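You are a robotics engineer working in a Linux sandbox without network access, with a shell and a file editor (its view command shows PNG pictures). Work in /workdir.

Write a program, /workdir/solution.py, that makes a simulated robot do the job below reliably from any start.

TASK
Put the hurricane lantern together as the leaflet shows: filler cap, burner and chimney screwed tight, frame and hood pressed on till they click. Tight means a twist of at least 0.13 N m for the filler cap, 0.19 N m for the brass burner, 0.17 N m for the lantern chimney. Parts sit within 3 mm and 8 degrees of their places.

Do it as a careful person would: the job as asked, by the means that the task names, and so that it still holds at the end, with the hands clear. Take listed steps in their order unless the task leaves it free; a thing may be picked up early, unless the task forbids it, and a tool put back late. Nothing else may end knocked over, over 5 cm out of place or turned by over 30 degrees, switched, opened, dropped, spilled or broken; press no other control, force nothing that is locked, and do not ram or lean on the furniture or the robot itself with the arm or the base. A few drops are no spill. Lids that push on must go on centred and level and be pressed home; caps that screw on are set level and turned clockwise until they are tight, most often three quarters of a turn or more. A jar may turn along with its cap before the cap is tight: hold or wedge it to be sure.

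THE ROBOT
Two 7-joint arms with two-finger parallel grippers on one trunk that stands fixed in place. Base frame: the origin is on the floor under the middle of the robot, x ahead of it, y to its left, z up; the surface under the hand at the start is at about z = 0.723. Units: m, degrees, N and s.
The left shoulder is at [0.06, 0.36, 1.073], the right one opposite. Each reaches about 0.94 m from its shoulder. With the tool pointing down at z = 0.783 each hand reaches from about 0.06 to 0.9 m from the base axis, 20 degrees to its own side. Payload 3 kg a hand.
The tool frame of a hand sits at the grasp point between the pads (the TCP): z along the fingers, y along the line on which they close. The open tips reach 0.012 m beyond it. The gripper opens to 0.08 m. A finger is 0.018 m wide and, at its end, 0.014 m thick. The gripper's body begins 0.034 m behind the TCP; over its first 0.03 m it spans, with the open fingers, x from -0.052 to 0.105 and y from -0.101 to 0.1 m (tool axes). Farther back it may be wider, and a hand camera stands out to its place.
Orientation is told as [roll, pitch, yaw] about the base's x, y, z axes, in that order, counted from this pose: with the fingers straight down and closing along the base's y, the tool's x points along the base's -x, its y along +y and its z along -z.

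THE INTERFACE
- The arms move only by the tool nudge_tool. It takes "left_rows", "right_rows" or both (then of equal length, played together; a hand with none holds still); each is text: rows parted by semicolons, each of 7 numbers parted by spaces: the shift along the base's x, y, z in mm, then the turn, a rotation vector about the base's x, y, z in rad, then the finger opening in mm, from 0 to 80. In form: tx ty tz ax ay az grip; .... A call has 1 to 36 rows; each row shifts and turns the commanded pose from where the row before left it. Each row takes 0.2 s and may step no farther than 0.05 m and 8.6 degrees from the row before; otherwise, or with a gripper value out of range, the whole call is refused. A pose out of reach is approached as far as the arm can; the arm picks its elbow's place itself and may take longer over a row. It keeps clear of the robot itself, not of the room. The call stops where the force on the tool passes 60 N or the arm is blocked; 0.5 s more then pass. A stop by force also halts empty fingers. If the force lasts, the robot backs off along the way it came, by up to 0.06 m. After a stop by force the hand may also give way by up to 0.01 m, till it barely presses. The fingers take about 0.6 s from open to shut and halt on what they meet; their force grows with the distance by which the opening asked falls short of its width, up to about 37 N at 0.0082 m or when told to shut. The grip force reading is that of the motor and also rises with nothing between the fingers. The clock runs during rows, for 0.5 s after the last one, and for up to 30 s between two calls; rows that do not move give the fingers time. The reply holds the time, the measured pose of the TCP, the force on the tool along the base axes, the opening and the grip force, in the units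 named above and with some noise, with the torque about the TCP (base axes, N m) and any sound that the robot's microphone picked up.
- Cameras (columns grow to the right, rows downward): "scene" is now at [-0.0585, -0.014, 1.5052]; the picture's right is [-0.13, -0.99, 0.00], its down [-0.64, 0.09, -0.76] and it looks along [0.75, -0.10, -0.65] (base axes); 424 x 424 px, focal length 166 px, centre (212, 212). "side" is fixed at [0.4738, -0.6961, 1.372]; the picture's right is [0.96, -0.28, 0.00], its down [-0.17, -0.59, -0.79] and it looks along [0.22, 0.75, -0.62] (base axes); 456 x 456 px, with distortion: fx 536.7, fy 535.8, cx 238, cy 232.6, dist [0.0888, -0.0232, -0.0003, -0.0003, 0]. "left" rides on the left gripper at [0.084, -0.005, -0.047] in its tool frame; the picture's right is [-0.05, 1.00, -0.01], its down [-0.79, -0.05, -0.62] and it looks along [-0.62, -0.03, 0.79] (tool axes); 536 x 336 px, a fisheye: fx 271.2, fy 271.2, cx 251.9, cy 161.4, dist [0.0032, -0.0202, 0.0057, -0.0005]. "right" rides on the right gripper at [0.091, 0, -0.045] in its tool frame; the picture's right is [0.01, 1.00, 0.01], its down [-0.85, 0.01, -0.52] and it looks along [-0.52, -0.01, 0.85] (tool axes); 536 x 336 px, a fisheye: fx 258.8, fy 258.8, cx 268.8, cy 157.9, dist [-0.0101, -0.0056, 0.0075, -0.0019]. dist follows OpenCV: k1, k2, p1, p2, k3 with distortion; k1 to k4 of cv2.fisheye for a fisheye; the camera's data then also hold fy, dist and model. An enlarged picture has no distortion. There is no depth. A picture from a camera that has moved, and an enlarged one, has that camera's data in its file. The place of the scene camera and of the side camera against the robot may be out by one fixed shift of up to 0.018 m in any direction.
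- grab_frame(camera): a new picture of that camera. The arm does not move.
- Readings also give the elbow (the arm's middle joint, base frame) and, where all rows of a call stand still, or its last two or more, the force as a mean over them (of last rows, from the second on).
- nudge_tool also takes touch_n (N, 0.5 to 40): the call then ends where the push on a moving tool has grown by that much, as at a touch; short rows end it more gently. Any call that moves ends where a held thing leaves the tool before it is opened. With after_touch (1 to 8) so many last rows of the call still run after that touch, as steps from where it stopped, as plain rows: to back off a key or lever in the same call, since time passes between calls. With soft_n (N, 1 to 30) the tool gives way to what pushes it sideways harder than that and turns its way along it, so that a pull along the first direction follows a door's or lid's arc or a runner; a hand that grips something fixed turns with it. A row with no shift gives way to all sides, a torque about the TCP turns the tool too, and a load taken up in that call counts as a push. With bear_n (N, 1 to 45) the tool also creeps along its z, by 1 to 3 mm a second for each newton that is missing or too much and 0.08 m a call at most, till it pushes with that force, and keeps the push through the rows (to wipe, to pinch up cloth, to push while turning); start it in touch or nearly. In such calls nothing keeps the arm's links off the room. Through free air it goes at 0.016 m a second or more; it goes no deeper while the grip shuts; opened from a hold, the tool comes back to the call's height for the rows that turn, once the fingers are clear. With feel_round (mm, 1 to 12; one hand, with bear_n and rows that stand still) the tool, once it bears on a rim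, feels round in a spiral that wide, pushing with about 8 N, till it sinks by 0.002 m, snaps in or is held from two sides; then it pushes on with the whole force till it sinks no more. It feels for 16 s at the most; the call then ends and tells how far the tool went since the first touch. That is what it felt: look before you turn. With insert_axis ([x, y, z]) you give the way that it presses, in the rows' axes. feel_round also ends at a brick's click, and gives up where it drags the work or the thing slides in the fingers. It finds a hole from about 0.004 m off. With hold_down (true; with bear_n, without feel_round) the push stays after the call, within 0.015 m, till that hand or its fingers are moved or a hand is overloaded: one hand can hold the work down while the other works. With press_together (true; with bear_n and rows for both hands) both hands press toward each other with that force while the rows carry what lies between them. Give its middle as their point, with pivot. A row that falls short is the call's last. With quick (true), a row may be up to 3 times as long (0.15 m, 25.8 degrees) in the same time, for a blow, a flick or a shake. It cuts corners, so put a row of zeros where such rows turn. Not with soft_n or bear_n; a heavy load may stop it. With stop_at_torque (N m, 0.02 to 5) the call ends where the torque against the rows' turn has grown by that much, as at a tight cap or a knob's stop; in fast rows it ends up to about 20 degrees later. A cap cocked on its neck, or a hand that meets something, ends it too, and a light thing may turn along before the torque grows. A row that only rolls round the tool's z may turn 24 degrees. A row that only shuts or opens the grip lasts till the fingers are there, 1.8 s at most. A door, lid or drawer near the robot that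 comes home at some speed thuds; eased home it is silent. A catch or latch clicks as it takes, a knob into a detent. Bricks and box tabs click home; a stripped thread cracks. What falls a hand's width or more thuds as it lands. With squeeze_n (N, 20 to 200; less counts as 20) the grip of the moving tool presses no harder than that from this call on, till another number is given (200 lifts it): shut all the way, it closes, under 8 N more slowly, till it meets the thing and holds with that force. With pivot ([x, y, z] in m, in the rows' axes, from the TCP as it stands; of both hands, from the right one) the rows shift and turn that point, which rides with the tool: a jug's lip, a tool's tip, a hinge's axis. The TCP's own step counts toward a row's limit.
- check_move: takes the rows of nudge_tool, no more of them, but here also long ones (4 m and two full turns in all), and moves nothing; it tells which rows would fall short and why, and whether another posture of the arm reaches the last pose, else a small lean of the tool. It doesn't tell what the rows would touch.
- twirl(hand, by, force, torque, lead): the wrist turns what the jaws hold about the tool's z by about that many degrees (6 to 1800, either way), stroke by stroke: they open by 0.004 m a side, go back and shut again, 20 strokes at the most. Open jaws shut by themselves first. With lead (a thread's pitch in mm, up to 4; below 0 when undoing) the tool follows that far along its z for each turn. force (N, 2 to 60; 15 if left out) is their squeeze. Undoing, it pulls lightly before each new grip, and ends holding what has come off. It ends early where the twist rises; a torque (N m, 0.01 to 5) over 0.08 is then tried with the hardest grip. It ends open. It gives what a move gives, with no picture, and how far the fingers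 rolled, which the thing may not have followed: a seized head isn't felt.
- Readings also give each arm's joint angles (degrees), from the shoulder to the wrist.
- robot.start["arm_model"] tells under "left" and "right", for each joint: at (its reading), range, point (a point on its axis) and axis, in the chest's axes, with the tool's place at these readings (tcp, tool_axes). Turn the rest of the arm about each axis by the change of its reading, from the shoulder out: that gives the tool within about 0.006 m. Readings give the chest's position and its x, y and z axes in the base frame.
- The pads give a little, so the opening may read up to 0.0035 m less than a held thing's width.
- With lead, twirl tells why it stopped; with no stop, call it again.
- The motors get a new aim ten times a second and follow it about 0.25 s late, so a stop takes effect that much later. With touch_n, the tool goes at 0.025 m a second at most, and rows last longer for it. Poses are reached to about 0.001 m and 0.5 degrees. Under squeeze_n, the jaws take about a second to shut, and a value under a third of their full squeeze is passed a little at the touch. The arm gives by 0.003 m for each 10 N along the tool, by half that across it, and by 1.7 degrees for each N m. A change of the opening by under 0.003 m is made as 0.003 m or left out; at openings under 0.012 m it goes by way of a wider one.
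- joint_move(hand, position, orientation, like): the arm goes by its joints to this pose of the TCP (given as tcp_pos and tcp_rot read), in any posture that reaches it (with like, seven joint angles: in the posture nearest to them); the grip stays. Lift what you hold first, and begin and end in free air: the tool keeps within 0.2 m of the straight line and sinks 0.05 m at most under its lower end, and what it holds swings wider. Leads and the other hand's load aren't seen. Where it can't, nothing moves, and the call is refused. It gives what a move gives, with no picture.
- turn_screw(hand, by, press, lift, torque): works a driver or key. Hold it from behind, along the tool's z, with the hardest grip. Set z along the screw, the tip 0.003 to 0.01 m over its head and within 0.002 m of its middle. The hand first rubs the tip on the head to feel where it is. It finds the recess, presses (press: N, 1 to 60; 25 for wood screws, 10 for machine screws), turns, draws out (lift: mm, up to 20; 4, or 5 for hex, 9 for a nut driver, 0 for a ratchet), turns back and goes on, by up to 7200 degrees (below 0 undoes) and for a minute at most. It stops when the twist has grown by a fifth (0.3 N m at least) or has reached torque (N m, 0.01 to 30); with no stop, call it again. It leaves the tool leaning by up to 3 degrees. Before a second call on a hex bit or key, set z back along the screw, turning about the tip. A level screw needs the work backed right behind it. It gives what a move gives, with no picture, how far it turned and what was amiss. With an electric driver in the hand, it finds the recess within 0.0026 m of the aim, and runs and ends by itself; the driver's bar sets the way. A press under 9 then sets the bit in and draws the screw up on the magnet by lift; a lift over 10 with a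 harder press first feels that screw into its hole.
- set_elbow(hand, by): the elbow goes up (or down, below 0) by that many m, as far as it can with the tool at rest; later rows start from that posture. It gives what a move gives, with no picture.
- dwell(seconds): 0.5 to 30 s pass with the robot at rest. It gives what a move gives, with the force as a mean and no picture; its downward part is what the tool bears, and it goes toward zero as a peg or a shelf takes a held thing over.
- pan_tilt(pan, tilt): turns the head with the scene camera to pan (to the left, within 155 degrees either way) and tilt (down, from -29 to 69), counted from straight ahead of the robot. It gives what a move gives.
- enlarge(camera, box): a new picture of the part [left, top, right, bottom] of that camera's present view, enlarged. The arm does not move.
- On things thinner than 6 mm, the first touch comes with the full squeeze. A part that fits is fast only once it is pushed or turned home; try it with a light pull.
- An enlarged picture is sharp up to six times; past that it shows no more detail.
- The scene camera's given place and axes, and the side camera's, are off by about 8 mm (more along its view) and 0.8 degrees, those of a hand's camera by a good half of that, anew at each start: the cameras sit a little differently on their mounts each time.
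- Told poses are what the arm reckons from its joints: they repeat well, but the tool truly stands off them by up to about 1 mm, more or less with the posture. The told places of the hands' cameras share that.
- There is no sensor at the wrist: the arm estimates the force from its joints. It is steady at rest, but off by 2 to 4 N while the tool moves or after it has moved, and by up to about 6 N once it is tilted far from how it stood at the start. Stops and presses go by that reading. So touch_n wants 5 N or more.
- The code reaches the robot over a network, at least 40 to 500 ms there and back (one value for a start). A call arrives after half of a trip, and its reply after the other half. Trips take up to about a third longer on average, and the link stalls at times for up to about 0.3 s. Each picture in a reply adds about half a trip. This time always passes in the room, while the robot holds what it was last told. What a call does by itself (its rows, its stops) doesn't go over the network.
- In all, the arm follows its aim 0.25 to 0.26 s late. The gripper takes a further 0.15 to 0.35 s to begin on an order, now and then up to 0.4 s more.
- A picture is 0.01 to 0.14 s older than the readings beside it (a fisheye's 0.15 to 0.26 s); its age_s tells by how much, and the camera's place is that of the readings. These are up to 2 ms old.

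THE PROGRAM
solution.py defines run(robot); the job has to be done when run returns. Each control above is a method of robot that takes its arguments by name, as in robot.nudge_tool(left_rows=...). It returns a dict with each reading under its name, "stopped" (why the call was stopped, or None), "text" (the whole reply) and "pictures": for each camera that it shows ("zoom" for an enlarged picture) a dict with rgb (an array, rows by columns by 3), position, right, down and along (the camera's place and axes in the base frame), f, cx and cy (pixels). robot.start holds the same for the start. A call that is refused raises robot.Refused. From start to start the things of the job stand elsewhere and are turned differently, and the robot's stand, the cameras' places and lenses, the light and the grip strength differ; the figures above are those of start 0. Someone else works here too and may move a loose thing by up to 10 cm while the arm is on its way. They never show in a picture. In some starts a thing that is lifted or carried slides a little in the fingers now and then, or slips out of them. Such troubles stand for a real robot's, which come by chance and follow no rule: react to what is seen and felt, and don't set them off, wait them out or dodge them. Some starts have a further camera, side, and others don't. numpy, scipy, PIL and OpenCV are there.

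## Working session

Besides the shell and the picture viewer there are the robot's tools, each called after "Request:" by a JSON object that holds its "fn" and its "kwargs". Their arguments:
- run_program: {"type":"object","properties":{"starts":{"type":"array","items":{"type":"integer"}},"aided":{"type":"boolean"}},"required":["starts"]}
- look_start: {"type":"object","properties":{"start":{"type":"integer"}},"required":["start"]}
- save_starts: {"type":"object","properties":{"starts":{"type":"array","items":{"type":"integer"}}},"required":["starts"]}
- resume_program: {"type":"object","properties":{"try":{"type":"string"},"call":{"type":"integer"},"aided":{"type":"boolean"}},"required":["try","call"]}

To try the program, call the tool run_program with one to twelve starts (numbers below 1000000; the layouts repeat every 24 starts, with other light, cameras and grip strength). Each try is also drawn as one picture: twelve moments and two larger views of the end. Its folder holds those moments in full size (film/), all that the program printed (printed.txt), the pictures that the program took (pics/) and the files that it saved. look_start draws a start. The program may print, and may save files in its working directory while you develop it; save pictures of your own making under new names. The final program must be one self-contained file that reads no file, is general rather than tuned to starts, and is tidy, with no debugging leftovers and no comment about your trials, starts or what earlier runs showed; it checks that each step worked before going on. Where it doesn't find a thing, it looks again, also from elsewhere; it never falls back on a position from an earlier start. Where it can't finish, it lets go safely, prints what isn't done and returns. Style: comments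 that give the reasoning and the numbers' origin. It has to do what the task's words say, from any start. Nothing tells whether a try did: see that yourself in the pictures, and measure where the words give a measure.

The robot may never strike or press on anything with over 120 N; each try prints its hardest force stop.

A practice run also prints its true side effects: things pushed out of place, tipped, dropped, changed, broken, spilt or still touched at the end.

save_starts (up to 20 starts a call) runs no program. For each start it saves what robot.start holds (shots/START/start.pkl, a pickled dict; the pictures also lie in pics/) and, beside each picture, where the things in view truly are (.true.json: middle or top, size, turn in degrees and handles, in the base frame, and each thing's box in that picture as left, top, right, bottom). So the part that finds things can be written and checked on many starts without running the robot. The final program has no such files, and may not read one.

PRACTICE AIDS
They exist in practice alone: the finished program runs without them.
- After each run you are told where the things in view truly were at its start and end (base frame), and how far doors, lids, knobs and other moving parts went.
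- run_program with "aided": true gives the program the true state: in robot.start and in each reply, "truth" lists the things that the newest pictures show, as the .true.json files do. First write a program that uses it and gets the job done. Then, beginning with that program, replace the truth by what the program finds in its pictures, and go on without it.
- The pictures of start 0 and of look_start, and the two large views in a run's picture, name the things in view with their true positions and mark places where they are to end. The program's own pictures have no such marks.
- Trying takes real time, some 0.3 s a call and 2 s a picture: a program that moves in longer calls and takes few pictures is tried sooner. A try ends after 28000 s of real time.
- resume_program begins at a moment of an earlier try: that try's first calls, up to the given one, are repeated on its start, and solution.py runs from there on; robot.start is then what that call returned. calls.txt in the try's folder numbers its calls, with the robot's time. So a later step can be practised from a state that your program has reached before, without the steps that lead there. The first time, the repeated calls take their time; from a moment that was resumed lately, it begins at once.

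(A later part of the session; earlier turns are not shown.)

```bash
cd /workdir && tail -n 110 solution.py; grep -n -i "truth\|start [0-9]\|trial\|debug\|earlier run" solution.py | head
```

```text
            way = (self.seat(part, part.seat.p[2] + part.shape.height).p[2] - edge[2] - 5) * Z
            stances = [(edge + 3 * inward + 5 * Z, lean) for lean in (0, 8, -8)]
        tools = [Pose(tip - TIP * R[:, 2], R) for tip, lean in stances for turn in (0, 180)
                 for R in [tool_axes(heading(inward), lean) @ about(Z, turn)]]
        ranks = np.arange(len(tools)) // 2
        costs = self.relief(part).costs(arm, tools, 0) + awkwardness(arm, tools) + 2 * ranks
        arm.opening = 0
        self.travel(tools[costs.argmin()])
        arm.shift(way, step=1, touch_n=TOUCH)
        arm.shift(-way, step=2)

    def inspect(self, part, leeway=2.0):
        """Looks for the part on the lantern, from two sides. Tells whether it is "home" (or no more than
        leeway over it), "askew" or "missing"."""
        views = [view.past(*self.standing(part)) for view in self.measure_lantern(part)]
        home, top = self.lantern.pose @ part.seat, 2 * part.shape.middle  # its top shows best
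        found = max((fit(part.shape, views, home.moved(high * Z), tilt=3) for high in (0, 5, 12)),
                    key=lambda found: found.support)
        *aside, high = found.pose(top) - home(top)
        if found.support < 0.55 * part.clarity or high < -3:  # what lies that deep is the part under it
            return "missing"
        part.pose = found.pose
        return "home" if high < leeway and np.hypot(*aside) < 2.7 and found.pose.tilt < 5 else "askew"

    def add(self, part):
        """Puts a part on, unless an earlier attempt has done so, makes it fast and checks that it is home."""
        to_go = part.lowered - part.seat.p[2] if part.twist or part.clicks else 0
        state = self.inspect(part, 2.0 + to_go) if part.handled else "missing"
        if state == "missing" or (state == "askew" and not part.off_axis):
            self.link.clicks = 0
            self.put_on(part)
        if part.twist:
            self.screw(part)
        if part.clicks and not self.link.clicks:
            self.press_home(part)
        state = self.inspect(part)
        for _ in range(4):
            if state == "askew" and part.off_axis:
                self.coax(part)
                state = self.inspect(part)
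        if state != "home":
            raise Trouble(f"it is {state}")
        self.adopt(part)

    def adopt(self, part):
        """From now on the part counts as part of the lantern."""
        lantern = self.lantern
        self.placed.append((part, lantern.shape, self.stray))
        lantern.shape = lantern.shape.joined(part.shape, part.seat, firmly=part.twist or part.clicks)
        self.loose.remove(part)
        self.stray = lantern.pose.local(part.middle) * [1, 1, 0] * (part.name in ("cone", "plate", "globe", "guard"))
        if part.name == "cap":  # it leaves no room for a finger on its side of the neck
            lantern.azimuths = lantern.azimuths[abs(wrap(2 * lantern.azimuths)) > 60]
        if part.name == "burner":  # it covers the neck, so the tank is now carried by its tube
            lantern.grips = [Grip(1.0, part.seat.p[2] + part.grips[0].height, part.grips[0].width)]
        if part.name == "cone":
            lantern.grips = []

    def recheck(self):
        """Till the frame is on, a mishap may knock off the guard, the globe or the plate. A part that is
        on the lantern vouches for those under it, which are hard to make out through it."""
        state = self.inspect(self.loose[0]) if self.loose[0].handled else "missing"
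        while state == "missing" and self.placed and self.placed[-1][0].name in ("guard", "globe", "plate"):
            part, self.lantern.shape, self.stray = self.placed.pop()
            self.loose.insert(0, part)
            state = self.inspect(part)
            if state == "home":
                self.adopt(part)

    def advance(self):
        """The next step. The tank may have swung round with the cap or the burner."""
        if self.loose[0].name in ("cap", "burner", "wick") and not self.loose[0].handled:
            self.move_tank()
        self.add(self.loose[0])

    def persist(self, name):
        """Tries the next step till it works. After a mishap: let go, and look the table over afresh."""
        for attempt in range(ATTEMPTS - self.mishaps[name]):
            try:
                if attempt:
                    self.let_go()
                if not self.board:
                    self.set_up(SURVEYS[attempt % 2])
                elif attempt:
                    views = self.survey(SURVEYS[(attempt - 1) % 2])
                    self.recheck()
                    self.find_parts(views)
                return self.advance()
            except Trouble as trouble:
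                self.mishaps[name] += 1
                print(f"{self.load.name if self.load else name}: {trouble}")
        raise Trouble(name)

    def assemble(self):
        while self.loose:
            self.persist(self.loose[0].name)


def run(robot):
    job = Job(robot)
    try:
        job.assemble()
        print("The lantern is together.")
    except Trouble:
        print("Not put on:", ", ".join(part.name for part in job.loose))
    for _ in range(3):
        try:
            return job.let_go()
        except Trouble as trouble:
            print(f"drawing the hands back: {trouble}")
```

```bash
cd /workdir && sed -n 1866,1937p solution.py
```

```text
        yaw, easiest = heading(self.lantern.pose.R[:, 1]), self.arm.bearing(self.lantern.pose.p) - 40
        return Pose(self.seat(part, height + TIP).p, tool_axes(easiest + wrap(2 * (yaw - easiest)) / 2 + turn))

    def screw(self, part):
        """Turns the part clockwise, stroke by stroke, till it bears more than the twist asked for.
        The hand bears down meanwhile, so that the felt holds the tank. That slips at 0.015 to 0.02 N m
        for each newton, which also spares the thread; but from 15 to 23 N on the pads may slide down.
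        Where they are too slippery for the torque reading to prove it, the felt is the gauge: a thread
        that has swung the pressed-down lantern round three times is tight."""
        self.take_over(self.nearer_arm(self.lantern.middle), part)
        arm, push, margin, gave, swings = self.arm, 19, 0.11, False, 0
        lowest = self.upright_tool(part, part.seat.p[2] + 2.5).p[2]
        for stroke in range(50):  # the longest thread takes 13 full ones
            foot = max(part.seat.p[2], part.lowered - stroke * PITCH * STROKE / 360)
            start = self.upright_tool(part, foot + part.turn_grip.height, STROKE / 2)
            arm.opening = part.turn_grip.width + 10
            if gave or not stroke:
                self.travel(start.moved(25 * Z))
            arm.move(start @ Pose(R=about(Z, arm.rolled(start))), start, turn=22, jaws=0, squeeze_n=200)
            if abs(arm.width + 0.7 - part.turn_grip.width) > 2.8:
                raise Trouble("it is not on its neck")
            unloaded, untwisted, borne = arm.force, arm.twist, 0
            while borne < 3:  # in a short, slow roll the torque reading seldom wanders by over 0.1 N m
                arm.press(push, unloaded)
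                if not arm.roll(8, 1.6, stop_at_torque=part.twist + margin):
                    break
                borne += 1
            tight, grown = borne == 3, max(arm.twist - untwisted, 0)
            if not (borne or gave or grown > 0.1):  # in a whole stroke it wanders more, so this stop proves nothing
                arm.roll(STROKE - arm.rolled(start), 9, stop_at_torque=0.21 - grown / 2)
            rubbed = arm.pose.p[2] < lowest  # fingertips that have slid onto the lantern feign a tight thread
            arm.ease(jaws=part.turn_grip.width + 10)
            swung = self.follow_swing(Thing(part.shape, self.seat(part, foot))) > 3
            gave = rubbed or swung
            swings += swung and not rubbed
            if tight or gave:
                arm.shift(25 * Z, step=8)
            if (tight and not rubbed) or swings == 3:
                return
            if gave:
                push, margin = max(push - 4, 9) if rubbed else push + 3, max(margin - 0.02, 0.04)
                self.measure_lantern(part)
        raise Trouble("it does not get tight")

    def follow_swing(self, turned):
        """Finds how far the lantern has gone round, clockwise, with a part that was turned on it."""
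        view = self.arm.look(self.lantern.middle, 90).past(turned)
        before = self.lantern.pose
        swung = [before.turned(about(Z, -turn), turned.pose.p) for turn in range(-9, STROKE + 9, 3)]
        self.lantern.pose = likeliest(self.lantern.shape, [view], swung)
        self.follow_lantern([view], shift=(3, 3, FIXED))
        return wrap(heading(before.R[:, 0]) - heading(self.lantern.pose.R[:, 0]))

    def press_home(self, part):
        """Presses on the part's top with the fingertips, ever harder, till it has clicked."""
        self.take_over(self.nearer_arm(self.lantern.middle), part)
        arm = self.arm
        arm.opening = 20 if part.name == "frame" else 0  # on both sides of the collar, or on the knob
        start = self.upright_tool(part, part.lowered + part.shape.height + 8)
        self.travel(start.moved(10 * Z))
        arm.move(start)
        unloaded = arm.force
        if not arm.shift(-18 * Z, step=2, touch_n=TOUCH):
            raise Trouble("it is not on its seat")
        for push in range(12, 53, 8):  # a push fit takes 42 N at the most
            if not self.link.clicks:
                arm.press(push, unloaded, rounds=2)
        arm.move(arm.pose, start.moved(15 * Z))
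        if not self.link.clicks:
            raise Trouble("it does not click")

    def coax(self, part):
```

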